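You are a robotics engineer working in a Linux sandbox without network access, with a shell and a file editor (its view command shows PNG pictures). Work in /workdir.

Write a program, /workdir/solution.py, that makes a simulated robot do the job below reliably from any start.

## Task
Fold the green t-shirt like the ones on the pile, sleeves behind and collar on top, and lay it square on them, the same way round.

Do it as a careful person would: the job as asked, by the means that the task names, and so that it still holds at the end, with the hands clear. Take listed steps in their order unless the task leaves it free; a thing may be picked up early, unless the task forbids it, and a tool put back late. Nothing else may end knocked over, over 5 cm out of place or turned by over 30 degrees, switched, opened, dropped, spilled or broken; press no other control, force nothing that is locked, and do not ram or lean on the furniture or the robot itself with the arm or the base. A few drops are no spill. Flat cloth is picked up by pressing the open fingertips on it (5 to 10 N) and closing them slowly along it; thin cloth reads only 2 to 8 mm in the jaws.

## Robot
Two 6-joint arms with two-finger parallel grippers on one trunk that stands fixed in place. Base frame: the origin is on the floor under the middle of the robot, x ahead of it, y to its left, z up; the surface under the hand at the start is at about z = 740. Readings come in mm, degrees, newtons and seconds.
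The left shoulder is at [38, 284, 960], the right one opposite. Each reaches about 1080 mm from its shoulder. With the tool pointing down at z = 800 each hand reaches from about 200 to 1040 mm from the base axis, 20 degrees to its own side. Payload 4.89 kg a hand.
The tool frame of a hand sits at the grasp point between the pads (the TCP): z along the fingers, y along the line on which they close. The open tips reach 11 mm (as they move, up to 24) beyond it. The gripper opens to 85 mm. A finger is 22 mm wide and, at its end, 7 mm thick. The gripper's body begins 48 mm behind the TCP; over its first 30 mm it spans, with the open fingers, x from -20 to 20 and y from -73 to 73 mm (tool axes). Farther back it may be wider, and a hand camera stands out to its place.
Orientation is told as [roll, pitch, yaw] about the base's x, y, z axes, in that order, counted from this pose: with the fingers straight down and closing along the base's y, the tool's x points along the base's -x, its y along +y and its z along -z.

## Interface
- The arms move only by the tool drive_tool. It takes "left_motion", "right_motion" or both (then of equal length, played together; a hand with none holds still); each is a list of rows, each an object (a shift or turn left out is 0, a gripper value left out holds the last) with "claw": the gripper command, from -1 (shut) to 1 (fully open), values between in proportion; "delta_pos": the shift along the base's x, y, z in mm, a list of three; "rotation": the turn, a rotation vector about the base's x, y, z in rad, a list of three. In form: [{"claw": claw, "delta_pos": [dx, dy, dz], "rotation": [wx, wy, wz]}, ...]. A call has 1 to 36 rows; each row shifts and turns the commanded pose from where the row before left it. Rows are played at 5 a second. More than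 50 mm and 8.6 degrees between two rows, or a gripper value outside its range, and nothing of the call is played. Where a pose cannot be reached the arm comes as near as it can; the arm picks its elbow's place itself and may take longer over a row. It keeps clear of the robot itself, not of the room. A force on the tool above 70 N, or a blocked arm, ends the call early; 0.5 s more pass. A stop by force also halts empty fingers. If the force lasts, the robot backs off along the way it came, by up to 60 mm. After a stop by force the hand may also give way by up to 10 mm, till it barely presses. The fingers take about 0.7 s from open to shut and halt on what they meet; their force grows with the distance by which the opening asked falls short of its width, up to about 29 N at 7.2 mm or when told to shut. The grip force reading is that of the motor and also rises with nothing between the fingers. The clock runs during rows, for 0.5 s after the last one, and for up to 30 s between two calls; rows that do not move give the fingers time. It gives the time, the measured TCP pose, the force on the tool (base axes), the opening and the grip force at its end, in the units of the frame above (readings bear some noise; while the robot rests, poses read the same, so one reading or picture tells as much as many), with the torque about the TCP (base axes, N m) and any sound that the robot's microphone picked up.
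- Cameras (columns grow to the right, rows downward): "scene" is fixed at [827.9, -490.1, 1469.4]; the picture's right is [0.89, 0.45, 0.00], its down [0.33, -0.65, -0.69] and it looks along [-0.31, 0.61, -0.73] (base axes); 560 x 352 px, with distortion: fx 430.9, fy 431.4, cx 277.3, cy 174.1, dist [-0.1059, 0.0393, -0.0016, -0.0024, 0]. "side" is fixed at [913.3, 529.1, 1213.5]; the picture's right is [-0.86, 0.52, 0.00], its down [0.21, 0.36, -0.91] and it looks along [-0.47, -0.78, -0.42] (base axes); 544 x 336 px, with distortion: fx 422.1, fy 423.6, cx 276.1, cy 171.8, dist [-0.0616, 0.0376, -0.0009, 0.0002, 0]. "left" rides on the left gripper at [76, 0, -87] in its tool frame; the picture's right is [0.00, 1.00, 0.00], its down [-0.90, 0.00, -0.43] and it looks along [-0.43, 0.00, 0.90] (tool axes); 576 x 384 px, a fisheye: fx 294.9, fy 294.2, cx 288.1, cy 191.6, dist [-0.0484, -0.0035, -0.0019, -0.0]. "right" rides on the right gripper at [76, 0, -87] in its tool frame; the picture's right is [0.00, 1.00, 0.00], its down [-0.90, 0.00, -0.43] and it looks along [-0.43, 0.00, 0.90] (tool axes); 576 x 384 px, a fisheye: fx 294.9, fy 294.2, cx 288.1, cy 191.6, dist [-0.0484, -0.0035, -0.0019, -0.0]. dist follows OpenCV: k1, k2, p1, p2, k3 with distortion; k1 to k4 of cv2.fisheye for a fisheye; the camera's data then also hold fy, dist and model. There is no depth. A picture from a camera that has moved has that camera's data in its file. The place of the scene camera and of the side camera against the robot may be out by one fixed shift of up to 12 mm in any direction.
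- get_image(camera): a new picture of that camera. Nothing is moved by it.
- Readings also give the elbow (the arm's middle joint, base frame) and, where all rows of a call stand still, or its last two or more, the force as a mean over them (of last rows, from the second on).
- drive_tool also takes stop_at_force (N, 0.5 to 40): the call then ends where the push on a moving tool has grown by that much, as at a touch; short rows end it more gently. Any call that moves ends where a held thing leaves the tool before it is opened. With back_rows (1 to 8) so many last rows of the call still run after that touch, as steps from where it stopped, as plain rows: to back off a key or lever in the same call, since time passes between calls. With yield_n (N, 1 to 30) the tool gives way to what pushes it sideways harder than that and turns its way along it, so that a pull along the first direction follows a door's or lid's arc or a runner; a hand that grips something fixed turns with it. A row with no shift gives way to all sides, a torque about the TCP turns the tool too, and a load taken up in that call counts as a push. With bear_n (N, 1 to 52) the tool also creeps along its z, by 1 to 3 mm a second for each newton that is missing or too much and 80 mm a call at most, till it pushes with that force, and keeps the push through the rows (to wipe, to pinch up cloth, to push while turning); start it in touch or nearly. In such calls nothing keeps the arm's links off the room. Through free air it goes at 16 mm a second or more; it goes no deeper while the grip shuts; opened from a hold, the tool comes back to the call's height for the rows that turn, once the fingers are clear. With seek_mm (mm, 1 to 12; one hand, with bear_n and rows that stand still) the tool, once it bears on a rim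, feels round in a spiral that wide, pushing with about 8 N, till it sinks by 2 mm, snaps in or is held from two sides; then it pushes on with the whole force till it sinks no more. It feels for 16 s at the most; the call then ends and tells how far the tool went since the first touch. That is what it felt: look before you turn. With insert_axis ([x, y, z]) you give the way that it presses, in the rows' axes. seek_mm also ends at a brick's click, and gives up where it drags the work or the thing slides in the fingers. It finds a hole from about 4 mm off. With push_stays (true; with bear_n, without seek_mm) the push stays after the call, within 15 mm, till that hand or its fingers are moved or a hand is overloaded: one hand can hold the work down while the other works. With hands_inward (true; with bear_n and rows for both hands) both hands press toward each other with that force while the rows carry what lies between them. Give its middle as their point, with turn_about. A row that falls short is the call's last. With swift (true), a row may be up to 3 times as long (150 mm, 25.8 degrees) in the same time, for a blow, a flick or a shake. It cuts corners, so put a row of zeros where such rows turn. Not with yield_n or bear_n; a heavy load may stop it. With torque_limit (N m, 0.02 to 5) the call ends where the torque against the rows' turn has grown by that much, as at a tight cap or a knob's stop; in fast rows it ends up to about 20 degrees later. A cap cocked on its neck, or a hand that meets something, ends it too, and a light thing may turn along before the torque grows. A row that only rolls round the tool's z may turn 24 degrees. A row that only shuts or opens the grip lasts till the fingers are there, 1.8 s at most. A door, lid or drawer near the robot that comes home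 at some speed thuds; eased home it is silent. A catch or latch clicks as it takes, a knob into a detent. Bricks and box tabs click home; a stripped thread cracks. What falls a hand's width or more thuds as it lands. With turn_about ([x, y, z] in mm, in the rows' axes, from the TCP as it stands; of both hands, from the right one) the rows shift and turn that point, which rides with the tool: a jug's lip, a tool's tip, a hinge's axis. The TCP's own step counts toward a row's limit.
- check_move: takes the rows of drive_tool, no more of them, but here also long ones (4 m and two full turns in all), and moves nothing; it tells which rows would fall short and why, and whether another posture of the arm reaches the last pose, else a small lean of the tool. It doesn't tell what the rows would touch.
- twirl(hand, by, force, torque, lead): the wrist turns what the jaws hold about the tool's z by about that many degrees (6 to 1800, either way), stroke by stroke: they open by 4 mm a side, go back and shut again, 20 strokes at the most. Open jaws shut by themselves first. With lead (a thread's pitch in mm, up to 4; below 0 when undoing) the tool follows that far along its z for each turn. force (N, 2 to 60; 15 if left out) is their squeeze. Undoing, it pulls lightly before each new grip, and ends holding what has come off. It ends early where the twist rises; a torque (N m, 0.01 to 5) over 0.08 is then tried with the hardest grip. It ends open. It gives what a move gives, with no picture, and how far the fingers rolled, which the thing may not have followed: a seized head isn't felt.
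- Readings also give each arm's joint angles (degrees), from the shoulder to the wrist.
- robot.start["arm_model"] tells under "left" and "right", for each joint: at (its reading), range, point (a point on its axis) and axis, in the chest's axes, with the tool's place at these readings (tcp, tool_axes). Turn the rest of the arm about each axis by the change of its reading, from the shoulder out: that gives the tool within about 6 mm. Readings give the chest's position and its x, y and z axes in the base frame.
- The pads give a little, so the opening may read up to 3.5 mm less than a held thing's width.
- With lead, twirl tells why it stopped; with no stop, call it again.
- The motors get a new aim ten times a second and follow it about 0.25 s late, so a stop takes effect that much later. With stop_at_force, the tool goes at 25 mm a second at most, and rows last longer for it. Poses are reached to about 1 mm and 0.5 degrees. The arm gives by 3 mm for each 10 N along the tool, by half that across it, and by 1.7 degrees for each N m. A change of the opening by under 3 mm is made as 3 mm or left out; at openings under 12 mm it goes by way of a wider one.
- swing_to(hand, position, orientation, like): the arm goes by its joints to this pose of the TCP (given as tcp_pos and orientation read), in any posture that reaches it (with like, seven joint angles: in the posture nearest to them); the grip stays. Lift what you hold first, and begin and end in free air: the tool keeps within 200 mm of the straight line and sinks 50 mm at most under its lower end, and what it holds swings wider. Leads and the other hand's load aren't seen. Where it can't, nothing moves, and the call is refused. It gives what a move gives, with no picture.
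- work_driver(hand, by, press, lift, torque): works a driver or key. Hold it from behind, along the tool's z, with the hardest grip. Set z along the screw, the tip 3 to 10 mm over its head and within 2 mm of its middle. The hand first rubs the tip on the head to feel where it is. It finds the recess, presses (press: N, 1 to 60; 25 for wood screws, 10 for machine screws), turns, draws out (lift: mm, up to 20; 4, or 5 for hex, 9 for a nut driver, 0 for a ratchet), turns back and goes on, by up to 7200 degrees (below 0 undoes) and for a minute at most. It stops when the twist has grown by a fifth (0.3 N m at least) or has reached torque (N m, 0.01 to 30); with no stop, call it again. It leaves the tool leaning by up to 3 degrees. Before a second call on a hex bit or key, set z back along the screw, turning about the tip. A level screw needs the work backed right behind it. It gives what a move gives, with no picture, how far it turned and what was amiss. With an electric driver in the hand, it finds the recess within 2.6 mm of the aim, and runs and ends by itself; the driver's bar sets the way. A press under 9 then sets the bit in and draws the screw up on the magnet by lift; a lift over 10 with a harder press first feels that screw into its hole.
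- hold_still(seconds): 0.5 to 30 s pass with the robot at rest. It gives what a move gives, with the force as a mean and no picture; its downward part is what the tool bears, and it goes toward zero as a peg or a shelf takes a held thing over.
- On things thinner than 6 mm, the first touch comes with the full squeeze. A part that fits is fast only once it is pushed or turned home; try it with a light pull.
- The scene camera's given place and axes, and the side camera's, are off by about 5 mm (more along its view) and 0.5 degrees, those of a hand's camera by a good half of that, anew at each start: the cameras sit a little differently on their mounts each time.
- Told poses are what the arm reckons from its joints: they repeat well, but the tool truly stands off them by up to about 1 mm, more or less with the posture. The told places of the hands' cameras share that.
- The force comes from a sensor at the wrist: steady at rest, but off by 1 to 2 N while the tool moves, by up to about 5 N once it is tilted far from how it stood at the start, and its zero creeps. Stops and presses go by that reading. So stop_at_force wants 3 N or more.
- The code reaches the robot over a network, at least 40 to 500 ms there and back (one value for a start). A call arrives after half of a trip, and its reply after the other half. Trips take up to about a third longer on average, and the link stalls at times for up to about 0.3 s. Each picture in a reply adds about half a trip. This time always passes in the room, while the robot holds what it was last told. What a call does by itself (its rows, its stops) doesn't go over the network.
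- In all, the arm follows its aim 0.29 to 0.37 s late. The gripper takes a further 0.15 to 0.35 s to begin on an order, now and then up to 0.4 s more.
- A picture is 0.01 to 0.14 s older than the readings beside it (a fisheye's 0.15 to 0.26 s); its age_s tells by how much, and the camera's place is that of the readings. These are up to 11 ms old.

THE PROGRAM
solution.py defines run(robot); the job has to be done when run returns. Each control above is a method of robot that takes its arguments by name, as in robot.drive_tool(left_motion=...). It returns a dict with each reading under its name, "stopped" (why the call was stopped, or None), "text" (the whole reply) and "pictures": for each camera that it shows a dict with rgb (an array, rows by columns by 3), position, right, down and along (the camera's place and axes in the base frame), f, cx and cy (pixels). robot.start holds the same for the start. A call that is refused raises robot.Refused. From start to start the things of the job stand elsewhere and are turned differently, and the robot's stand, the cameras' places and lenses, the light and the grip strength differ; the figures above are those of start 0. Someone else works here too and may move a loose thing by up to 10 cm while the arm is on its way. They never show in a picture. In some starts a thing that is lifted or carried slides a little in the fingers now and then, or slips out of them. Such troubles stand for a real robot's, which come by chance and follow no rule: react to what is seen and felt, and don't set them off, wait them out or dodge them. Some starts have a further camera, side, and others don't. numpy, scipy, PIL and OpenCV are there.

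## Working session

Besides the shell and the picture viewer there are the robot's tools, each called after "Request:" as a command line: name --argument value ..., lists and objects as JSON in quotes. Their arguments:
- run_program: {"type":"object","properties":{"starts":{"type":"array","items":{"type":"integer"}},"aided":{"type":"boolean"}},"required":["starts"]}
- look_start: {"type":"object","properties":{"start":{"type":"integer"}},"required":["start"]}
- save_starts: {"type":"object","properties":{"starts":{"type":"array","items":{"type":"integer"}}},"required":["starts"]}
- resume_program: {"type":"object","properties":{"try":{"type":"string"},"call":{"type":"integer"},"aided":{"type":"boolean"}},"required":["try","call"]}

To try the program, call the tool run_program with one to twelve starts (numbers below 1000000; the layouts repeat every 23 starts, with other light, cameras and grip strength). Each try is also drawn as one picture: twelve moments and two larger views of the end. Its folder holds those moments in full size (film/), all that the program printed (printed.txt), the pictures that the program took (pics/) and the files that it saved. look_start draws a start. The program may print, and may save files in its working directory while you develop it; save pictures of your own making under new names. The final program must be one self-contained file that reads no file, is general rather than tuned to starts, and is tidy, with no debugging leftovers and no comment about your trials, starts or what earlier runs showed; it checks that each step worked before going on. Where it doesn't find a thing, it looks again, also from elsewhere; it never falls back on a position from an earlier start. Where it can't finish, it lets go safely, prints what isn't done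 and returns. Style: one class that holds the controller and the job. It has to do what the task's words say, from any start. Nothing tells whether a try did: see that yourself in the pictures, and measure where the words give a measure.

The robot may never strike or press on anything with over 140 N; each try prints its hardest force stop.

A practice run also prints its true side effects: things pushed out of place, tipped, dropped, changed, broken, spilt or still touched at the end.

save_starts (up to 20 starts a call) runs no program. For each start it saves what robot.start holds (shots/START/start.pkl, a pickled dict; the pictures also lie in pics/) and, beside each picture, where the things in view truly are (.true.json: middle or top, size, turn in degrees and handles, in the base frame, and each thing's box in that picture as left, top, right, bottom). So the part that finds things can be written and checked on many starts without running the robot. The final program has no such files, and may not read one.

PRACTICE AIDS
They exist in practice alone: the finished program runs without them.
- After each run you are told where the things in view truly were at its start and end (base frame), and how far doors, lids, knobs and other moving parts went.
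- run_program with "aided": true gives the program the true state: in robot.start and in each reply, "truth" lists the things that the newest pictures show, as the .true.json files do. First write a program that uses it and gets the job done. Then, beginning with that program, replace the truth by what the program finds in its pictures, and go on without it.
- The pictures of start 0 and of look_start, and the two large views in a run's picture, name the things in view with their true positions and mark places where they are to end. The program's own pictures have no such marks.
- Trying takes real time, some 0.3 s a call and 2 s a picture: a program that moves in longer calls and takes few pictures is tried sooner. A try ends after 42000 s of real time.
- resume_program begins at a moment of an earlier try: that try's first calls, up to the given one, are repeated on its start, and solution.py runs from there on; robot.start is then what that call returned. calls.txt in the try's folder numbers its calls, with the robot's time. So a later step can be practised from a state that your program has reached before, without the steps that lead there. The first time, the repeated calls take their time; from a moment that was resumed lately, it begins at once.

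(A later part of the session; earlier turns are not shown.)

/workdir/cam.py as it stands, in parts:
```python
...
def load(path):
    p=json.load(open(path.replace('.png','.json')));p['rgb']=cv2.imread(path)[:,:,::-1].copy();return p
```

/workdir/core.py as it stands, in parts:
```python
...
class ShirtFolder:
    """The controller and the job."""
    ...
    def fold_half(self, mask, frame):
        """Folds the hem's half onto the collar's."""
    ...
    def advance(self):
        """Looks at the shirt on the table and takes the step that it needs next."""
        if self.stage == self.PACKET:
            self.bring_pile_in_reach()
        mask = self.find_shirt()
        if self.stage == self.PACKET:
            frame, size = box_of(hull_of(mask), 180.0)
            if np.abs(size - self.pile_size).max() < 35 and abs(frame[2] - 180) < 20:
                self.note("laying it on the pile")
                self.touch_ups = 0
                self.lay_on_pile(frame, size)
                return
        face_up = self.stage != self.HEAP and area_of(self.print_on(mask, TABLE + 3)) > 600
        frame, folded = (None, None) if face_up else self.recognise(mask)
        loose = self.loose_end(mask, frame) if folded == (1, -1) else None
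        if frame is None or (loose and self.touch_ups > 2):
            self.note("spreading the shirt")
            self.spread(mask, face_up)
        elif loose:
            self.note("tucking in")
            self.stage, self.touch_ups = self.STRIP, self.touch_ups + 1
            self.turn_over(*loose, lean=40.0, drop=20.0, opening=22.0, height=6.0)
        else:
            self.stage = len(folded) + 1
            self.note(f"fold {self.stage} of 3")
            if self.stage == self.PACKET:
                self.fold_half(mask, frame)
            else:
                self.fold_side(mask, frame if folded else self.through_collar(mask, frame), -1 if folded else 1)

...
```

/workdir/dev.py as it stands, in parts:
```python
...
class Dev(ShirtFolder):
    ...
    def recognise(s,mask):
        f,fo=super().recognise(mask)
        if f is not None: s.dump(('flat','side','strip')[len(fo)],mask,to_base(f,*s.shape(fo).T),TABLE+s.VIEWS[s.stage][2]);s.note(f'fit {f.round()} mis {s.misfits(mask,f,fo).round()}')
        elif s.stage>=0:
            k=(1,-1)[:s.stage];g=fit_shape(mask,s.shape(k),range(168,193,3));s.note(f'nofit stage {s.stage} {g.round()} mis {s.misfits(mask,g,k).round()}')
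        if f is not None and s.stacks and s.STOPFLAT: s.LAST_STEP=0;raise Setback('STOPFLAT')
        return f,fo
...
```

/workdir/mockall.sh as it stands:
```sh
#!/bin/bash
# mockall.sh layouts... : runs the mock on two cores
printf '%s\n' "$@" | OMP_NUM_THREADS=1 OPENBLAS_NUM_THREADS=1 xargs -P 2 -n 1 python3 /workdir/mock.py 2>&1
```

View /workdir/tmp/a.png

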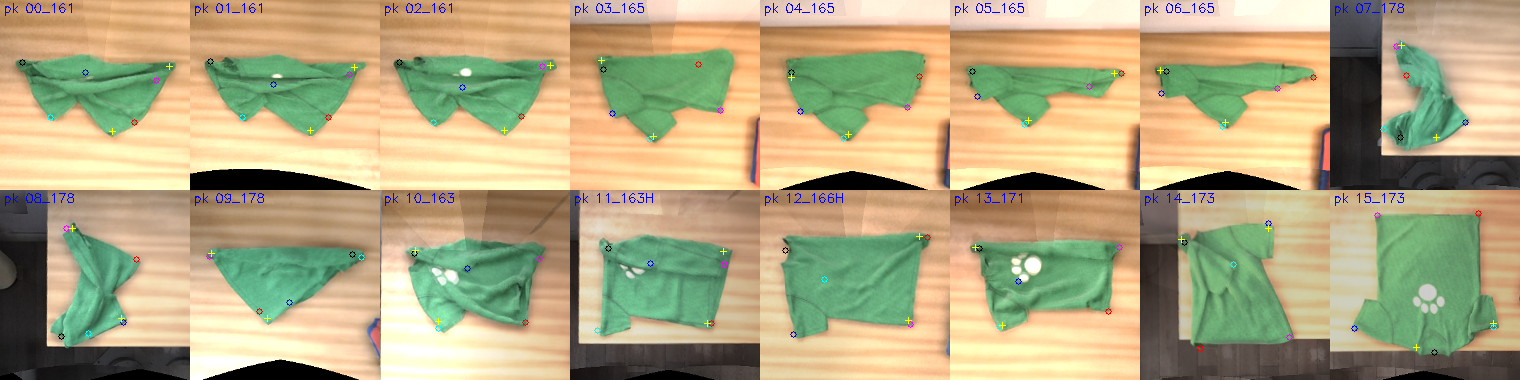

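```bash
cd /workdir; sed -i 's/area_of(self.print_on(mask, TABLE + 3)) > 600/area_of(self.print_on(mask, TABLE + 3)) > 1000/' core.py; cat > var.py <<'E'
VAR={'all':{'LAST_START':300,'LAST_STEP':410,'REDO':1,'STOPFLAT':1}}
E
cat core.py dev.py var.py > solution.py; ./mockall.sh $(seq 0 22) | grep -v 'done'; grep -h setback tmp/mock/{?,??}/log.txt | grep -v STOPFLAT | cut -c1-100 | head; grep plan tmp/mock/3/log.txt | sed -n 5p | cut -c1-250
python3 - <<'E'
import numpy as np,core as C
class R: start={'t':0}
for F in ('runs/012_start164/v05_strip.npz','runs/011_start141/v05_strip.npz','runs/011_start150/v07_strip.npz'):
    d=np.load(F);f=C.ShirtFolder(R);f.near,f.far,f.left_edge=d['table'];p=d['pile'];f.pile,f.pile_size,f.pile_top=p[:3],p[3:5],p[5];f.width=1.39*p[3];f.stage=2
    f.pinch=lambda plan,*a:print(f.near,{h:t[0].round().tolist() for h,t in plan.items()});f.lift_along=f.let_go=lambda*a:0
    f.fold_half(d['mask'],f.recognise(d['mask'])[0])
E
```

```text
RESULT 1 stage 2 t 223 calls 79 room 23 slack 3 pile off [0. 0.] setbacks 1 cpu 27
RESULT 0 stage 2 t 225 calls 79 room 22 slack 0 pile off [0. 0.] setbacks 1 cpu 32
RESULT 2 stage 2 t 285 calls 103 room 24 slack 1 pile off [  4. -17.] setbacks 1 cpu 34
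RESULT 3 stage 2 t 223 calls 79 room 17 slack 0 pile off [0. 0.] setbacks 1 cpu 40
RESULT 4 stage 2 t 219 calls 79 room 19 slack 1 pile off [0. 0.] setbacks 1 cpu 28
RESULT 5 stage 2 t 256 calls 93 room 23 slack 0 pile off [ 9. -2.] setbacks 1 cpu 39
RESULT 6 stage 2 t 260 calls 93 room 23 slack 0 pile off [  5. -10.] setbacks 1 cpu 34
RESULT 7 stage 2 t 256 calls 93 room 23 slack -2 pile off [10. -2.] setbacks 1 cpu 47
RESULT 8 stage 2 t 259 calls 93 room 24 slack 1 pile off [  3. -11.] setbacks 1 cpu 39
RESULT 10 stage 2 t 224 calls 79 room 25 slack 0 pile off [0. 0.] setbacks 1 cpu 29
RESULT 9 stage 2 t 225 calls 79 room 18 slack 0 pile off [0. 0.] setbacks 1 cpu 34
RESULT 11 stage 2 t 221 calls 79 room 28 slack 8 pile off [0. 0.] setbacks 1 cpu 24
RESULT 12 stage 2 t 261 calls 93 room 28 slack 0 pile off [ 8. -4.] setbacks 1 cpu 38
RESULT 13 stage 2 t 254 calls 93 room 26 slack 2 pile off [ 9. -4.] setbacks 1 cpu 29
RESULT 14 stage 2 t 225 calls 79 room 26 slack 4 pile off [0. 0.] setbacks 1 cpu 26
RESULT 15 stage 2 t 225 calls 79 room 26 slack 0 pile off [0. 0.] setbacks 1 cpu 28
RESULT 16 stage 2 t 224 calls 79 room 26 slack 0 pile off [0. 0.] setbacks 1 cpu 25
RESULT 17 stage 2 t 220 calls 79 room 26 slack 6 pile off [0. 0.] setbacks 1 cpu 22
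RESULT 18 stage 2 t 221 calls 79 room 26 slack 11 pile off [0. 0.] setbacks 1 cpu 22
RESULT 19 stage 2 t 260 calls 93 room 31 slack 2 pile off [  1. -11.] setbacks 1 cpu 26
   !! slack [217.82212883] [-16.34369634] [746. 480. 825.   0.   0.   0.] [ 448.  376.  873. -116.  -30.  -26.]
   !! slack [217.82212883] [-37.55420328] [746. 480. 825.   0.   0.   0.] [ 449.  419.  861. -122.  -32.  -27.]
RESULT 20 stage 2 t 232 calls 80 room 23 slack -41 pile off [0. 0.] setbacks 1 cpu 35
RESULT 21 stage 2 t 219 calls 79 room 21 slack 4 pile off [0. 0.] setbacks 1 cpu 24
RESULT 22 stage 2 t 224 calls 79 room 27 slack 0 pile off [0. 0.] setbacks 1 cpu 26
[106s w19] plan {'right': [[927, 142, 740, 69, -14, -37], [702, 147, 862, 69, -29, 0], [597, 149, 766, 69, -45, 1]], 'left': [[929, 277, 740, -91, 0, 0], [703, 277, 862, -91, -29, 0], [598, 278, 766, -91, -45, 1]]}
494.0 {'right': [953.0, 164.0, 740.0, -130.0, -31.0, -37.0], 'left': [956.0, 280.0, 740.0, -90.0, 0.0, 0.0]}
498.0 {'right': [946.0, 151.0, 740.0, -124.0, -27.0, -40.0], 'left': [966.0, 280.0, 740.0, -84.0, -1.0, 10.0]}
494.0 {'right': [972.0, -64.0, 740.0, 64.0, -9.0, -18.0], 'left': [947.0, 54.0, 740.0, -76.0, -5.0, 19.0]}
```

```bash
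cd /workdir; cat var.py; wc -l core.py dev.py solution.py; ls runs | tail -30
```

```text
VAR={'all':{'LAST_START':300,'LAST_STEP':410,'REDO':1,'STOPFLAT':1}}
  1137 core.py
    79 dev.py
  1217 solution.py
  2433 total
009_start98
010_start117
010_start121
010_start123
010_start127
011_start138
011_start139
011_start140
011_start141
011_start144
011_start149
011_start150
011_start152
011_start153
011_start156
011_start158
011_start160
012_start161
012_start162
012_start163
012_start164
012_start165
012_start166
012_start169
012_start170
012_start171
012_start173
012_start178
012_start181
013_start186
```

```bash
cd /workdir; sed -n 1,520p core.py
```

```text
"""Unfolds a crumpled t-shirt, folds it like those on the pile and lays it on them.

Lengths are in mm and angles in degrees, in the base frame. A hand pose is
[x, y, z, yaw, lean_x, lean_y]: the place of the shut fingertips, the turn about the
vertical, and how far the hand leans from the vertical toward +x and +y.
"""
import itertools

import cv2
import numpy as np
from scipy import ndimage, optimize
from scipy.spatial.transform import Rotation

TABLE = 740.0
TIP = 24.0
OPEN = 85.2
SIDE = {"left": 1.0, "right": -1.0}
HANDS = tuple(SIDE)
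CELL = 2.0
GRID_X = np.arange(100.0, 1300.0, CELL)
GRID_Y = np.arange(-900.0, 1000.0, CELL)
GRID = np.stack(np.meshgrid(GRID_X, GRID_Y, indexing="ij"), -1)


class Setback(Exception):
    """A step did not work out."""


def unit(degrees):
    return np.array([np.cos(np.radians(degrees)), np.sin(np.radians(degrees))])


def heading(vector):
    return float(np.degrees(np.arctan2(vector[1], vector[0])))


def wrap(degrees, period=360.0):
    return (degrees + period / 2) % period - period / 2


def claw_for(opening):
    return float(np.clip(2 * opening / OPEN - 1, -1, 1))


def place_of(cells):
    """Base x, y of (row, column) cells of the top view."""
    return np.asarray(cells, float) * CELL + [GRID_X[0], GRID_Y[0]]


def sample(image, points):
    """Values of a top view at base x, y points."""
    cells = (np.asarray(points, float) - [GRID_X[0], GRID_Y[0]]) / CELL
    return ndimage.map_coordinates(image, np.moveaxis(cells, -1, 0).reshape(2, -1), order=1,
                                   mode="nearest").reshape(cells.shape[:-1])


def largest(mask):
    count, labels, stats, _ = cv2.connectedComponentsWithStats(mask.astype(np.uint8))
    return labels == 1 + np.argmax(stats[1:, cv2.CC_STAT_AREA]) if count > 1 else mask.astype(bool)


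def area_of(mask):
    return float(mask.sum() * CELL ** 2)


def outline_of(mask):
    """Anticlockwise outline of a blob, with points about 2 mm apart."""
    contours, _ = cv2.findContours(mask.astype(np.uint8), cv2.RETR_EXTERNAL, cv2.CHAIN_APPROX_NONE)
    line = place_of(max(contours, key=len)[:, 0, ::-1])
    if cv2.contourArea(line.astype(np.float32), True) < 0:
        line = line[::-1]
    line = ndimage.gaussian_filter1d(line, 1.0, axis=0, mode="wrap")
    line = np.vstack([line, line[:1]])
    run = np.r_[0, np.cumsum(np.linalg.norm(np.diff(line, axis=0), axis=1))]
    at = np.arange(0, run[-1], 2.0)
    return np.c_[np.interp(at, run, line[:, 0]), np.interp(at, run, line[:, 1])]


def depth_of(mask):
    """Distance from a blob's outline: positive inside, negative outside."""
    mask = mask.astype(np.uint8)
    inside = cv2.distanceTransform(mask, cv2.DIST_L2, cv2.DIST_MASK_PRECISE)
    outside = cv2.distanceTransform(1 - mask, cv2.DIST_L2, cv2.DIST_MASK_PRECISE)
    return CELL * np.where(mask, inside - 0.5, 0.5 - outside)


def to_base(frame, along, across=0.0):
    """A frame is [x, y, heading]; its first axis points to the collar."""
    return frame[:2] + np.multiply.outer(along, unit(frame[2])) + np.multiply.outer(across, unit(frame[2] + 90))


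def to_frame(frame, points):
    return (points - frame[:2]) @ np.c_[unit(frame[2]), unit(frame[2] + 90)]


def points_along(polygon, spacing=6.0):
    corners = np.vstack([polygon, polygon[:1]])
    return np.vstack([np.linspace(a, b, 1 + int(np.linalg.norm(b - a) / spacing), endpoint=False)
                      for a, b in zip(corners, corners[1:])])


def hull_of(mask):
    corners = cv2.convexHull(np.argwhere(mask)[:, ::-1].astype(np.int32))
    return cv2.fillConvexPoly(np.zeros(mask.shape, np.uint8), corners, 1).astype(bool)


def box_of(mask, way):
    """A frame in the middle of a four-sided blob, along its sides that head roughly this way, and its size."""
    frame, outline = np.r_[GRID[mask].mean(0), way], outline_of(mask)
    for _ in range(3):
        line = to_frame(frame, outline)
        ends = np.percentile(line[:, 0], [2, 98])
        middle = line[np.abs(line[:, 0] - ends.mean()) < 0.33 * np.ptp(ends)]
        edges = [middle[side * (middle[:, 1] - middle[:, 1].mean()) > 0] for side in (1, -1)]
        slopes, offsets = np.transpose([np.polyfit(*edge.T, 1) for edge in edges])
        frame = np.r_[to_base(frame, ends.mean(), offsets.mean()), frame[2] + np.degrees(np.arctan(slopes.mean()))]
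    return frame, np.array([np.ptp(ends), np.ptp(offsets)]) + CELL


def corners_of(frame, size):
    return to_base(frame, *(np.array([[1, 1, -1, -1], [1, -1, -1, 1]]) * np.reshape(size, (2, 1)) / 2))


def fit_shape(mask, polygon, headings, held=None):
    """The frame in which a polygon holds a blob and shares the most outline with it.
    `held` is a frame on the edge that the hands laid down last; that edge is a fold and is not shared."""
    cell, size = 4.0, 300
    filled = cv2.fillPoly(np.zeros((size, size), np.uint8), [np.int32((polygon[:, ::-1] / cell + size / 3) * 16)], 1, shift=4)
    depth = (depth_of(filled) * cell / CELL).astype(np.float32)
    middle = GRID[mask].mean(0)
    line = outline_of(mask)[::2]
    free = np.ones(len(line)) if held is None else 1.0 * (to_frame(held, line)[:, 0] < -45)
    terms = [(np.exp(-(depth / 9) ** 2), free), (np.clip((depth + 10) / 30, -2, 0), np.ones(len(line)))]

    def score(frame):
        cells = to_frame(frame, line).T / cell + size / 3
        return sum(ndimage.map_coordinates(merit, cells, order=1, mode="nearest") @ weights for merit, weights in terms)

    frames = []
    for way in headings:
        cells = to_frame(np.r_[middle, way], line) / cell
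        corner = cells.min(0)
        cells = np.minimum(np.round(cells - corner), size - 2).astype(int)
        scores = 0
        for merit, weights in terms:
            stencil = np.zeros(cells.max(0) + 1, np.float32)
            np.add.at(stencil, tuple(cells.T), weights)
            scores = scores + cv2.matchTemplate(merit, stencil, cv2.TM_CCORR)
        shift = (np.array(np.unravel_index(np.argmax(scores), scores.shape)) - size / 3 - corner) * cell
        frames.append(np.r_[to_base(np.r_[middle, way], *-shift), way])
    fits = [optimize.minimize(lambda frame: -score(frame), start, method="Nelder-Mead", options={
        "initial_simplex": np.vstack([start, start + np.diag([4, 4, 1.5])]), "xatol": 0.2, "fatol": 0.1})
        for start in sorted(frames, key=score)[-5:]]
    return min(fits, key=lambda fit: fit.fun).x


def pixels_of(picture, points):
    """Where base points show in a hand camera's picture, and their angle off its axis."""
    rays = points - np.asarray(picture["position"])
    x, y, z = (rays @ np.asarray(picture[axis]) for axis in ("right", "down", "along"))
    radius = np.hypot(x, y) + 1e-9
    angle = np.arctan2(radius, z)
    scale = angle * np.polyval([*picture["dist"][3::-1], 1.0], angle ** 2) / radius
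    return picture["cx"] + picture["f"] * x * scale, picture["cy"] + picture["fy"] * y * scale, angle


def free_of_fingers(picture, opening):
    """The part of a hand camera's picture that the gripper leaves free."""
    rows, columns = np.indices(picture["rgb"].shape[:2])
    side = np.abs(columns - picture["cx"]) / picture["f"]
    down = (rows - picture["cy"]) / picture["fy"]
    free = down < 0.115
    if opening > 80:
        free |= down < np.interp(side, [0, 0.18, 0.27, 0.28, 0.42, 0.55, 0.75, 0.9],
                                 [0.53, 0.53, 0.45, 0.115, 0.115, 0.29, 0.33, 0.6])
    return free


def top_view(picture, height):
    """A picture laid out on the level plane at a height: its colours and how far to trust each cell."""
    points = np.dstack([GRID, np.full(GRID.shape[:2], height)])
    column, row, angle = pixels_of(picture, points)
    column, row = column.astype(np.float32), row.astype(np.float32)
    colours = cv2.remap(picture["rgb"], column, row, cv2.INTER_LINEAR).astype(np.float32)
    free = cv2.remap(free_of_fingers(picture, picture["opening"]).astype(np.float32), column, row, cv2.INTER_LINEAR)
    rays = points - np.asarray(picture["position"])
    steep = np.abs(rays[..., 2]) / np.linalg.norm(rays, axis=-1)
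    return colours, ((free > 0.99) & (angle < 1.0)) * steep ** 12


def greenness(colours):
    red, green, blue = np.moveaxis(colours, -1, 0)
    return np.clip(0.5 + 4 * ((green - np.maximum(red, blue)) / (green + red + 20) - 0.035), 0, 1)


def redness(colours):
    red, green, blue = np.moveaxis(colours, -1, 0)
    return np.clip(0.5 + 4 * ((red + blue - 2 * green) / (red + green + 20) - 0.15), 0, 1) * (red > 1.3 * blue)


def whiteness(colours, cloth):
    red, green, blue = np.moveaxis(colours, -1, 0)
    return (green > 1.3 * cloth[1]) & (blue > 1.6 * cloth[2]) & (red > 1.8 * cloth[0]) & (green > 0.89 * red)


def woodiness(colours):
    red, _, blue = np.moveaxis(colours, -1, 0)
    return (red - blue > 0.14 * (red + blue)) & (red > 60)


def glare(colours):
    red, _, blue = np.moveaxis(colours, -1, 0)
    return ((red > 190) & (red > blue + 3)) | (red > 235)


def blend(pictures, height, measure):
    """A measure of colour in the top view, merged from several pictures, and the cells that were seen."""
    views = [top_view(picture, height) for picture in pictures]
    weight = sum(trust for _, trust in views)
    return sum(measure(colours) * trust for colours, trust in views) / np.maximum(weight, 1e-12), weight > 0


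def turn_of(poses):
    poses = np.atleast_2d(poses)
    zero = np.zeros(len(poses))
    return (Rotation.from_rotvec(np.c_[-poses[:, 5], poses[:, 4], zero], degrees=True)
            * Rotation.from_rotvec(np.c_[zero, zero, poses[:, 3]], degrees=True))


def arm_balls(hand, poses):
    """Balls that cover the arm at each pose, their radii, and how far each pose is within reach."""
    poses, side = np.atleast_2d(poses), SIDE[hand]
    axes = turn_of(poses).as_matrix()
    x, y, z = -axes[:, :, 0], axes[:, :, 1], -axes[:, :, 2]
    shoulder = np.array([60.0, 420.0 * side, 960.0])
    tcp = poses[:, :3] - TIP * z
    wrist = tcp - 242 * z
    offset = wrist - shoulder
    swing = np.arctan2(offset[:, 1], offset[:, 0]) + side * np.arcsin(
        np.minimum(134 / np.hypot(offset[:, 0], offset[:, 1]), 1))
    ahead = np.c_[np.cos(swing), np.sin(swing), 0 * swing]
    outward = side * np.c_[-np.sin(swing), np.cos(swing), 0 * swing]
    link = side * np.cross(z, outward)
    link /= np.linalg.norm(link, axis=1, keepdims=True)
    knuckle = wrist - 100 * link
    cuff = knuckle + 127 * outward
    run, rise = ((knuckle - shoulder) * ahead).sum(1), knuckle[:, 2] - shoulder[2]
    stretch = np.hypot(run, rise)
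    raised = np.arctan2(rise, run) + np.arccos(np.clip((425 ** 2 + stretch ** 2 - 392 ** 2) / (850 * stretch), -1, 1))
    elbow = shoulder + 425 * (np.cos(raised)[:, None] * ahead + np.outer(np.sin(raised), [0, 0, 1]))
    roll = np.degrees(np.arctan2((link * y).sum(1), -(link * x).sum(1)))
    balls = [(elbow, 65), (elbow - 135 * outward, 65)]
    balls += [(elbow + (cuff - elbow) * part, 45) for part in (0.2, 0.4, 0.6, 0.8, 1.0)]
    balls += [((cuff + knuckle) / 2, 45), (knuckle - 15 * link, 50), ((knuckle + wrist) / 2, 45),
              (wrist - 20 * z, 47), (wrist + 40 * z, 45), (wrist + 100 * z, 42), (wrist + 155 * z, 40),
              (tcp - 50 * z + 45 * y, 26), (tcp - 50 * z - 45 * y, 26), (tcp, 24), (tcp + 84 * x - 103 * z, 33)]
    slack = np.minimum.reduce([808 - stretch, run - 150, 3 * (165 - np.abs(roll))])
    return (np.stack([centre for centre, _ in balls], 1).astype(np.float32),
            np.array([radius for _, radius in balls], np.float32), slack)


def room_between(left, right, radii):
    """Least distance between two sets of arm balls, broadcast over their leading axes."""
    apart = np.linalg.norm(left[..., :, None, :] - right[..., None, :, :], axis=-1)
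    return (apart - radii[:, None] - radii[None, :]).min((-2, -1))


class ShirtFolder:
    """The controller and the job."""

    PRESS = 7.0
    HOVER = 85.0
    # Half the flat shirt's outline, from the middle of the hem to the middle of the collar, in body widths.
    HALF = np.array([[0, 0], [0, 0.5], [0.835, 0.5], [0.825, 0.62], [1.105, 0.737], [1.245, 0.5], [1.39, 0.15], [1.345, 0]])
    HEM, CUFF, SHOULDER, NECK = 1, 4, 5, 6
    # How far the job has got. From FLAT to PACKET this is also the number of folds made.
    HEAP, FLAT, STRIP, PACKET, STACKED = -1, 0, 2, 3, 4
    # For each stage on the table: the height of the cameras, half their distance and the height of the cloth's outline.
    VIEWS = {-1: (330, 130, 12), 0: (430, 160, 3), 1: (400, 130, 8), 2: (400, 130, 8), 3: (330, 110, 16)}
    # Seconds after which no new start is made, and after which the job is given up.
    LAST_START, LAST_STEP = 750.0, 1300.0

    def __init__(self, robot):
        self.robot = robot
        self.state = robot.start
        self.near, self.far, self.left_edge = 200.0, 880.0, 300.0
        self.pile = self.pile_size = self.pile_top = self.pile_home = self.width = None
        self.place = self.last_lay = self.wrong = None
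        self.stage = self.HEAP
        self.room = 25.0
        self.touch_ups = 0
        self.chance = np.random.default_rng(0)
        self.pictures = []
        self.gripping = []

    def note(self, text):
        print(f"{self.state['t']:.0f} s: {text}")

    # ---- Motion

    def pose(self, hand):
        turn = Rotation.from_euler("xyz", self.state[f"{hand}_orientation"], degrees=True)
        up = turn.apply([0, 0, 1.0])
        lean = up[:2] * np.degrees(np.arccos(min(up[2], 1.0))) / max(np.hypot(*up[:2]), 1e-9)
        yaw = (turn_of([0, 0, 0, 0, *lean]).inv() * turn).as_rotvec(degrees=True)[0, 2]
        return np.r_[np.array(self.state[f"{hand}_tcp_pos"]) - TIP * up, yaw, lean]

    def holds(self, hand, least=0.7):
        return hand in self.gripping and least < self.state[f"{hand}_finger_gap"] < 28

    def check_grips(self):
        if not all(self.holds(hand) for hand in self.gripping):
            raise Setback("a hand has no cloth in it")

    def drive(self, rows, **options):
        for first in range(0, len(next(iter(rows.values()))), 36):
            self.state = self.robot.drive_tool(
                **{f"{hand}_motion": motion[first:first + 36] for hand, motion in rows.items()}, **options)
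            if self.state["stopped"]:
                raise Setback(f"a move ended early ({self.state['stopped']})")

    def move(self, tracks, openings=None, step=48.0, rest=0):
        """Takes each hand through its poses, all in step. Free hands reach the openings, one a pose, on the way."""
        last = {hand: self.pose(hand) for hand in tracks}
        last_opening = {hand: self.state[f"{hand}_finger_gap"] for hand in tracks}
        rows = {hand: [] for hand in tracks}
        for index, goals in enumerate(zip(*tracks.values())):
            goals = dict(zip(tracks, np.array(goals, float)))
            turns = {hand: np.linalg.norm(goal[3:] - last[hand][3:]) for hand, goal in goals.items()}
            count = int(np.ceil(max(max((np.linalg.norm(goal[:3] - last[hand][:3]) + 0.42 * turns[hand]) / step,
                                        turns[hand] / 8.2, 1e-3) for hand, goal in goals.items())))
            for hand, goal in goals.items():
                poses = np.linspace(last[hand], goal, count + 1)
                turn = turn_of(poses)
                shifts = np.diff(poses[:, :3] + turn.apply([0, 0, TIP]), axis=0)
                for number, (shift, rotation) in enumerate(zip(shifts, (turn[1:] * turn[:-1].inv()).as_rotvec())):
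                    rows[hand].append({"delta_pos": shift.tolist(), "rotation": rotation.tolist()})
                    if openings and hand not in self.gripping:
                        rows[hand][-1]["claw"] = claw_for(
                            np.interp(number + 1, [0, count], [last_opening[hand], openings[index]]))
                last[hand] = goal
                if openings:
                    last_opening[hand] = openings[index]
        for motion in rows.values():
            motion += [{"delta_pos": [0, 0, 0]}] * rest
        self.drive(rows)
        if any(np.linalg.norm(self.pose(hand)[:3] - last[hand][:3]) > 20 for hand in tracks):
            if "other arm" in self.state["text"]:
                self.room = min(self.room + 8, 49)
            raise Setback("a hand did not get where it was sent")

    def usable(self, hand, poses):
        """Arm balls at these poses, and which poses are in reach and clear of the wall and the table."""
        balls, radii, slack = arm_balls(hand, poses)
        wall = self.far - np.where(balls[:, :, 2] + radii > TABLE + 170, 75, 15)
        clear = (balls[:, :, 0] + radii < wall).all(1) & (balls[:, [-1, -3, -4], 2] - radii[[-1, -3, -4]] > TABLE + np.array([10, 4, 4])).all(1)
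        return balls, radii, clear & (slack > 0)

    def lean_for(self, aims, former=None, pinching=False):
        """Leans the hands as little off their aims as reach and each other demand. Gives cost and poses.
        A hand without an aim is taken to be parked."""
        found = {}
        for hand, aim in aims.items():
            if pinching:
                leans = aim[4:] + np.outer([0, 10, -10, 20, -20, 30, -30, 40, -40, 48, -48], unit(aim[3]))
            else:
                leans = np.array([aim[4:], [0, 0]] + [size * unit(way) for size in (12, 22, 33, 43, 52, 62) for way in range(0, 360, 45)])
            poses = np.c_[np.tile(aim[:4], (len(leans), 1)), leans]
            balls, radii, good = self.usable(hand, poses)
            if not good.any():
                return np.inf, None
            cost = np.linalg.norm(leans - aim[4:], axis=1)
            if former is not None:
                cost = cost + 0.4 * np.linalg.norm(poses[:, 4:] - former[hand][4:], axis=1)
            found[hand] = poses[good], balls[good], cost[good]
        for hand in HANDS:
            if hand not in found:
                balls, radii, _ = arm_balls(hand, self.parked(hand))
                found[hand] = None, balls, np.zeros(1)
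        room = room_between(found["left"][1][:, None], found["right"][1][None], radii)
        if pinching and len(aims) == 2:
            left, right = (arm_balls(hand, found[hand][0] + [0, 0, self.HOVER, 0, 0, 0])[0] for hand in HANDS)
            room = np.minimum(room, room_between(left[:, None], right[None], radii) + 5)
        cost = np.where(room > self.room, found["left"][2][:, None] + found["right"][2][None], np.inf)
        best = np.unravel_index(np.argmin(cost), cost.shape)
        return cost[best], {hand: found[hand][0][i] for hand, i in zip(HANDS, best) if hand in aims}

    def fit_tracks(self, tracks, former=None, limit=np.inf):
        """Leans for whole tracks, which begin with a pinch unless they follow on former poses.
        Gives the worst cost and the tracks."""
        worst, fitted = 0.0, {hand: [] for hand in tracks}
        for aims in zip(*tracks.values()):
            cost, former = self.lean_for(dict(zip(tracks, aims)), former, former is None)
            if cost >= limit:
                return np.inf, None
            worst = max(worst, cost)
            for hand in tracks:
                fitted[hand].append(former[hand])
        return worst, fitted

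    def carry(self, tracks, **options):
        """Moves hands that hold the cloth, leaning them as needed, and checks that they still hold it."""
        _, fitted = self.fit_tracks(tracks, {hand: self.pose(hand) for hand in tracks})
        if fitted is None:
            raise Setback("the way is out of reach")
        self.move(fitted, **options)
        self.check_grips()

    def above(self, hand, pose, height):
        """A pose so much higher, drawn in toward the robot where the reach demands it."""
        poses = pose + np.outer(np.arange(0, 70, 10), [-1, 0, 0, 0, 0, 0]) + [0, 0, height, 0, 0, 0]
        return poses[np.argmax(np.minimum(arm_balls(hand, poses)[2], 0))]

    def parked(self, hand):
        return np.array([430.0, max(480.0, self.left_edge - 90) if hand == "left" else -430.0, 1100.0, 0, 0, 0])

    def travel(self, goals, opening=OPEN):
        """Takes the hands to poses above the table by a way on which the arms do not meet."""
        here = {hand: self.pose(hand) for hand in HANDS}
        goals = {**here, **goals}
        raised = {hand: self.above(hand, pose, max(TABLE + 90 - pose[2], 0)) for hand, pose in here.items()}
        aside = {hand: self.parked(hand) for hand in HANDS}
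        routes = [[]]
        for one, other in (HANDS, HANDS[::-1]):
            routes.append([{one: goals[one], other: raised[other]}])
            routes.append([{one: aside[one], other: raised[other]}, {one: aside[one], other: goals[other]}])
        routes.append([aside])
        best = None
        for route in routes:
            stops = [raised, *route, goals]
            poses = {hand: np.vstack([np.linspace(a[hand], b[hand], 16) for a, b in zip(stops, stops[1:])])
                     for hand in HANDS}
            (left, radii, left_slack), (right, _, right_slack) = (arm_balls(hand, poses[hand]) for hand in HANDS)
            room = min(room_between(left, right, radii).min(), 30 + left_slack.min(), 30 + right_slack.min(), 18)
            if best is None or room > best[0]:
                best = room, stops
        stops = [stop for stop in best[1] if any(np.abs(stop[hand] - here[hand]).max() > 1 for hand in HANDS)] or [goals] * 4
        self.move({hand: [stop[hand] for stop in stops] for hand in HANDS}, [opening] * len(stops), rest=1)

    # ---- Seeing

    def snap(self, hand):
        reply = self.robot.get_image(camera=hand)
        return {**reply["pictures"][hand], "opening": self.state[f"{hand}_finger_gap"]}

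    def look(self, centre, height, apart):
        """Brings both cameras above a place and takes their pictures."""
        x = min(centre[0] - 0.12 * height, self.far - 170)
        for drawn_in in range(0, 400, 40):
            aims = {hand: [x - drawn_in * (hand == "left" and centre[1] < -200),
                           centre[1] + apart * SIDE[hand] - drawn_in * np.sign(centre[1]), TABLE + height, 0, 0, 0]
                    for hand in HANDS}
            cost, poses = self.lean_for(aims)
            if cost <= 32:
                break
        if poses is None:
            raise Setback("there is no place to look from")
        self.travel(poses)
        self.pictures = [self.snap(hand) for hand in HANDS]

    def cloth(self, height):
        """The shirt's blob in the top view, print included."""
        green, _ = blend(self.pictures, height, greenness)
        on_table = (GRID[..., 0] > self.near - 120) & (GRID[..., 0] < self.far)
        return ndimage.binary_fill_holes(largest((cv2.GaussianBlur(green, (0, 0), 0.7) > 0.5) & on_table))

    def print_on(self, mask, height):
        """Where the white print on the shirt's front shows amid its blob."""
        inner = depth_of(mask) > 8
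        views = [top_view(picture, height) for picture in self.pictures]
        cloth = np.median(np.vstack([colours[inner & (trust > 0)] for colours, trust in views]), axis=0)
        return (blend(self.pictures, height, lambda colours: whiteness(colours, cloth))[0] > 0.5) & inner

    def find_table(self):
        """The table's near, left and far edge. Glare counts as table, but not toward the wall behind it."""
        wood, bright = (blend(self.pictures, TABLE, measure)[0] for measure in (woodiness, glare))
        top = largest(cv2.morphologyEx(np.uint8(wood + bright > 0.5), cv2.MORPH_OPEN, np.ones((9, 9))))
        if area_of(top) < 2e5:
            raise Setback("the table is not in view")
        columns = np.flatnonzero(top.sum(0) * CELL > 250)
        self.near = float(np.percentile(GRID_X[top[:, columns].argmax(0)], 40))
        rows = np.flatnonzero((GRID_X > self.near + 20) & (GRID_X < self.near + 400))
        self.left_edge = float(np.percentile(GRID_Y[-1 - top[rows, ::-1].argmax(1)], 60))
        top &= cv2.morphologyEx(np.uint8(wood > 0.5), cv2.MORPH_OPEN, np.ones((5, 5))) > 0
        self.far = float(np.clip(np.percentile(GRID_X[-1 - top[::-1, columns].argmax(0)], 60), self.near + 660, self.near + 715))

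    def find_pile(self, centre):
        """Looks at the pile from two places for the place, size and height of its top shirt."""
        def top_shirt(views, height):
            return ndimage.binary_fill_holes(largest(blend(views, height, redness)[0] > 0.5))

        for _ in range(3):
            self.look_at_pile(centre)
            masks = [[top_shirt([picture], TABLE + height) for picture in self.pictures] for height in (20, 60)]
            seen = max(masks[0], key=area_of)
            if area_of(seen) < 3e3:
                raise Setback("the pile is not in view")
            centre, former = GRID[seen].mean(0), centre
            if all(2e4 < area_of(mask) < 8e4 for pair in masks for mask in pair) and np.linalg.norm(centre - former) < 70:
                break
        else:
            raise Setback("the pile is not in full view")
        low, high = (GRID[a].mean(0) - GRID[b].mean(0) for a, b in masks)
        rim = float(np.interp(low @ (low - high) / ((low - high) @ (low - high)), [-1, 2], [TABLE - 20, TABLE + 100]))
        self.pile_top = rim + 10
        mask = top_shirt(self.pictures, rim - 4)
        _, sides, way = cv2.minAreaRect(outline_of(mask).astype(np.float32))
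        self.pile, self.pile_size = box_of(mask, way + 90 * (sides[1] > sides[0]))
        line = to_frame(self.pile, outline_of(mask))
        notch = [self.pile_size[0] / 2 - np.median(end * line[(np.abs(line[:, 1]) < 20) & (end * line[:, 0] > 0), 0])
                 for end in (1, -1)]
        self.pile[2] = wrap(self.pile[2] + 180 * (notch[1] > notch[0]))

    def look_at_pile(self, centre):
        self.pictures = []
        here = self.pose("right")[:2]
        ends = sorted((np.array([min(centre[0] - 40, self.far - 170), centre[1] + shift]) for shift in (90, -90)),
                      key=lambda end: np.linalg.norm(end - here))
        for end in ends:
            _, poses = self.lean_for({"right": [*end, TABLE + 290, 0, 0, 0], "left": self.parked("left")})
```

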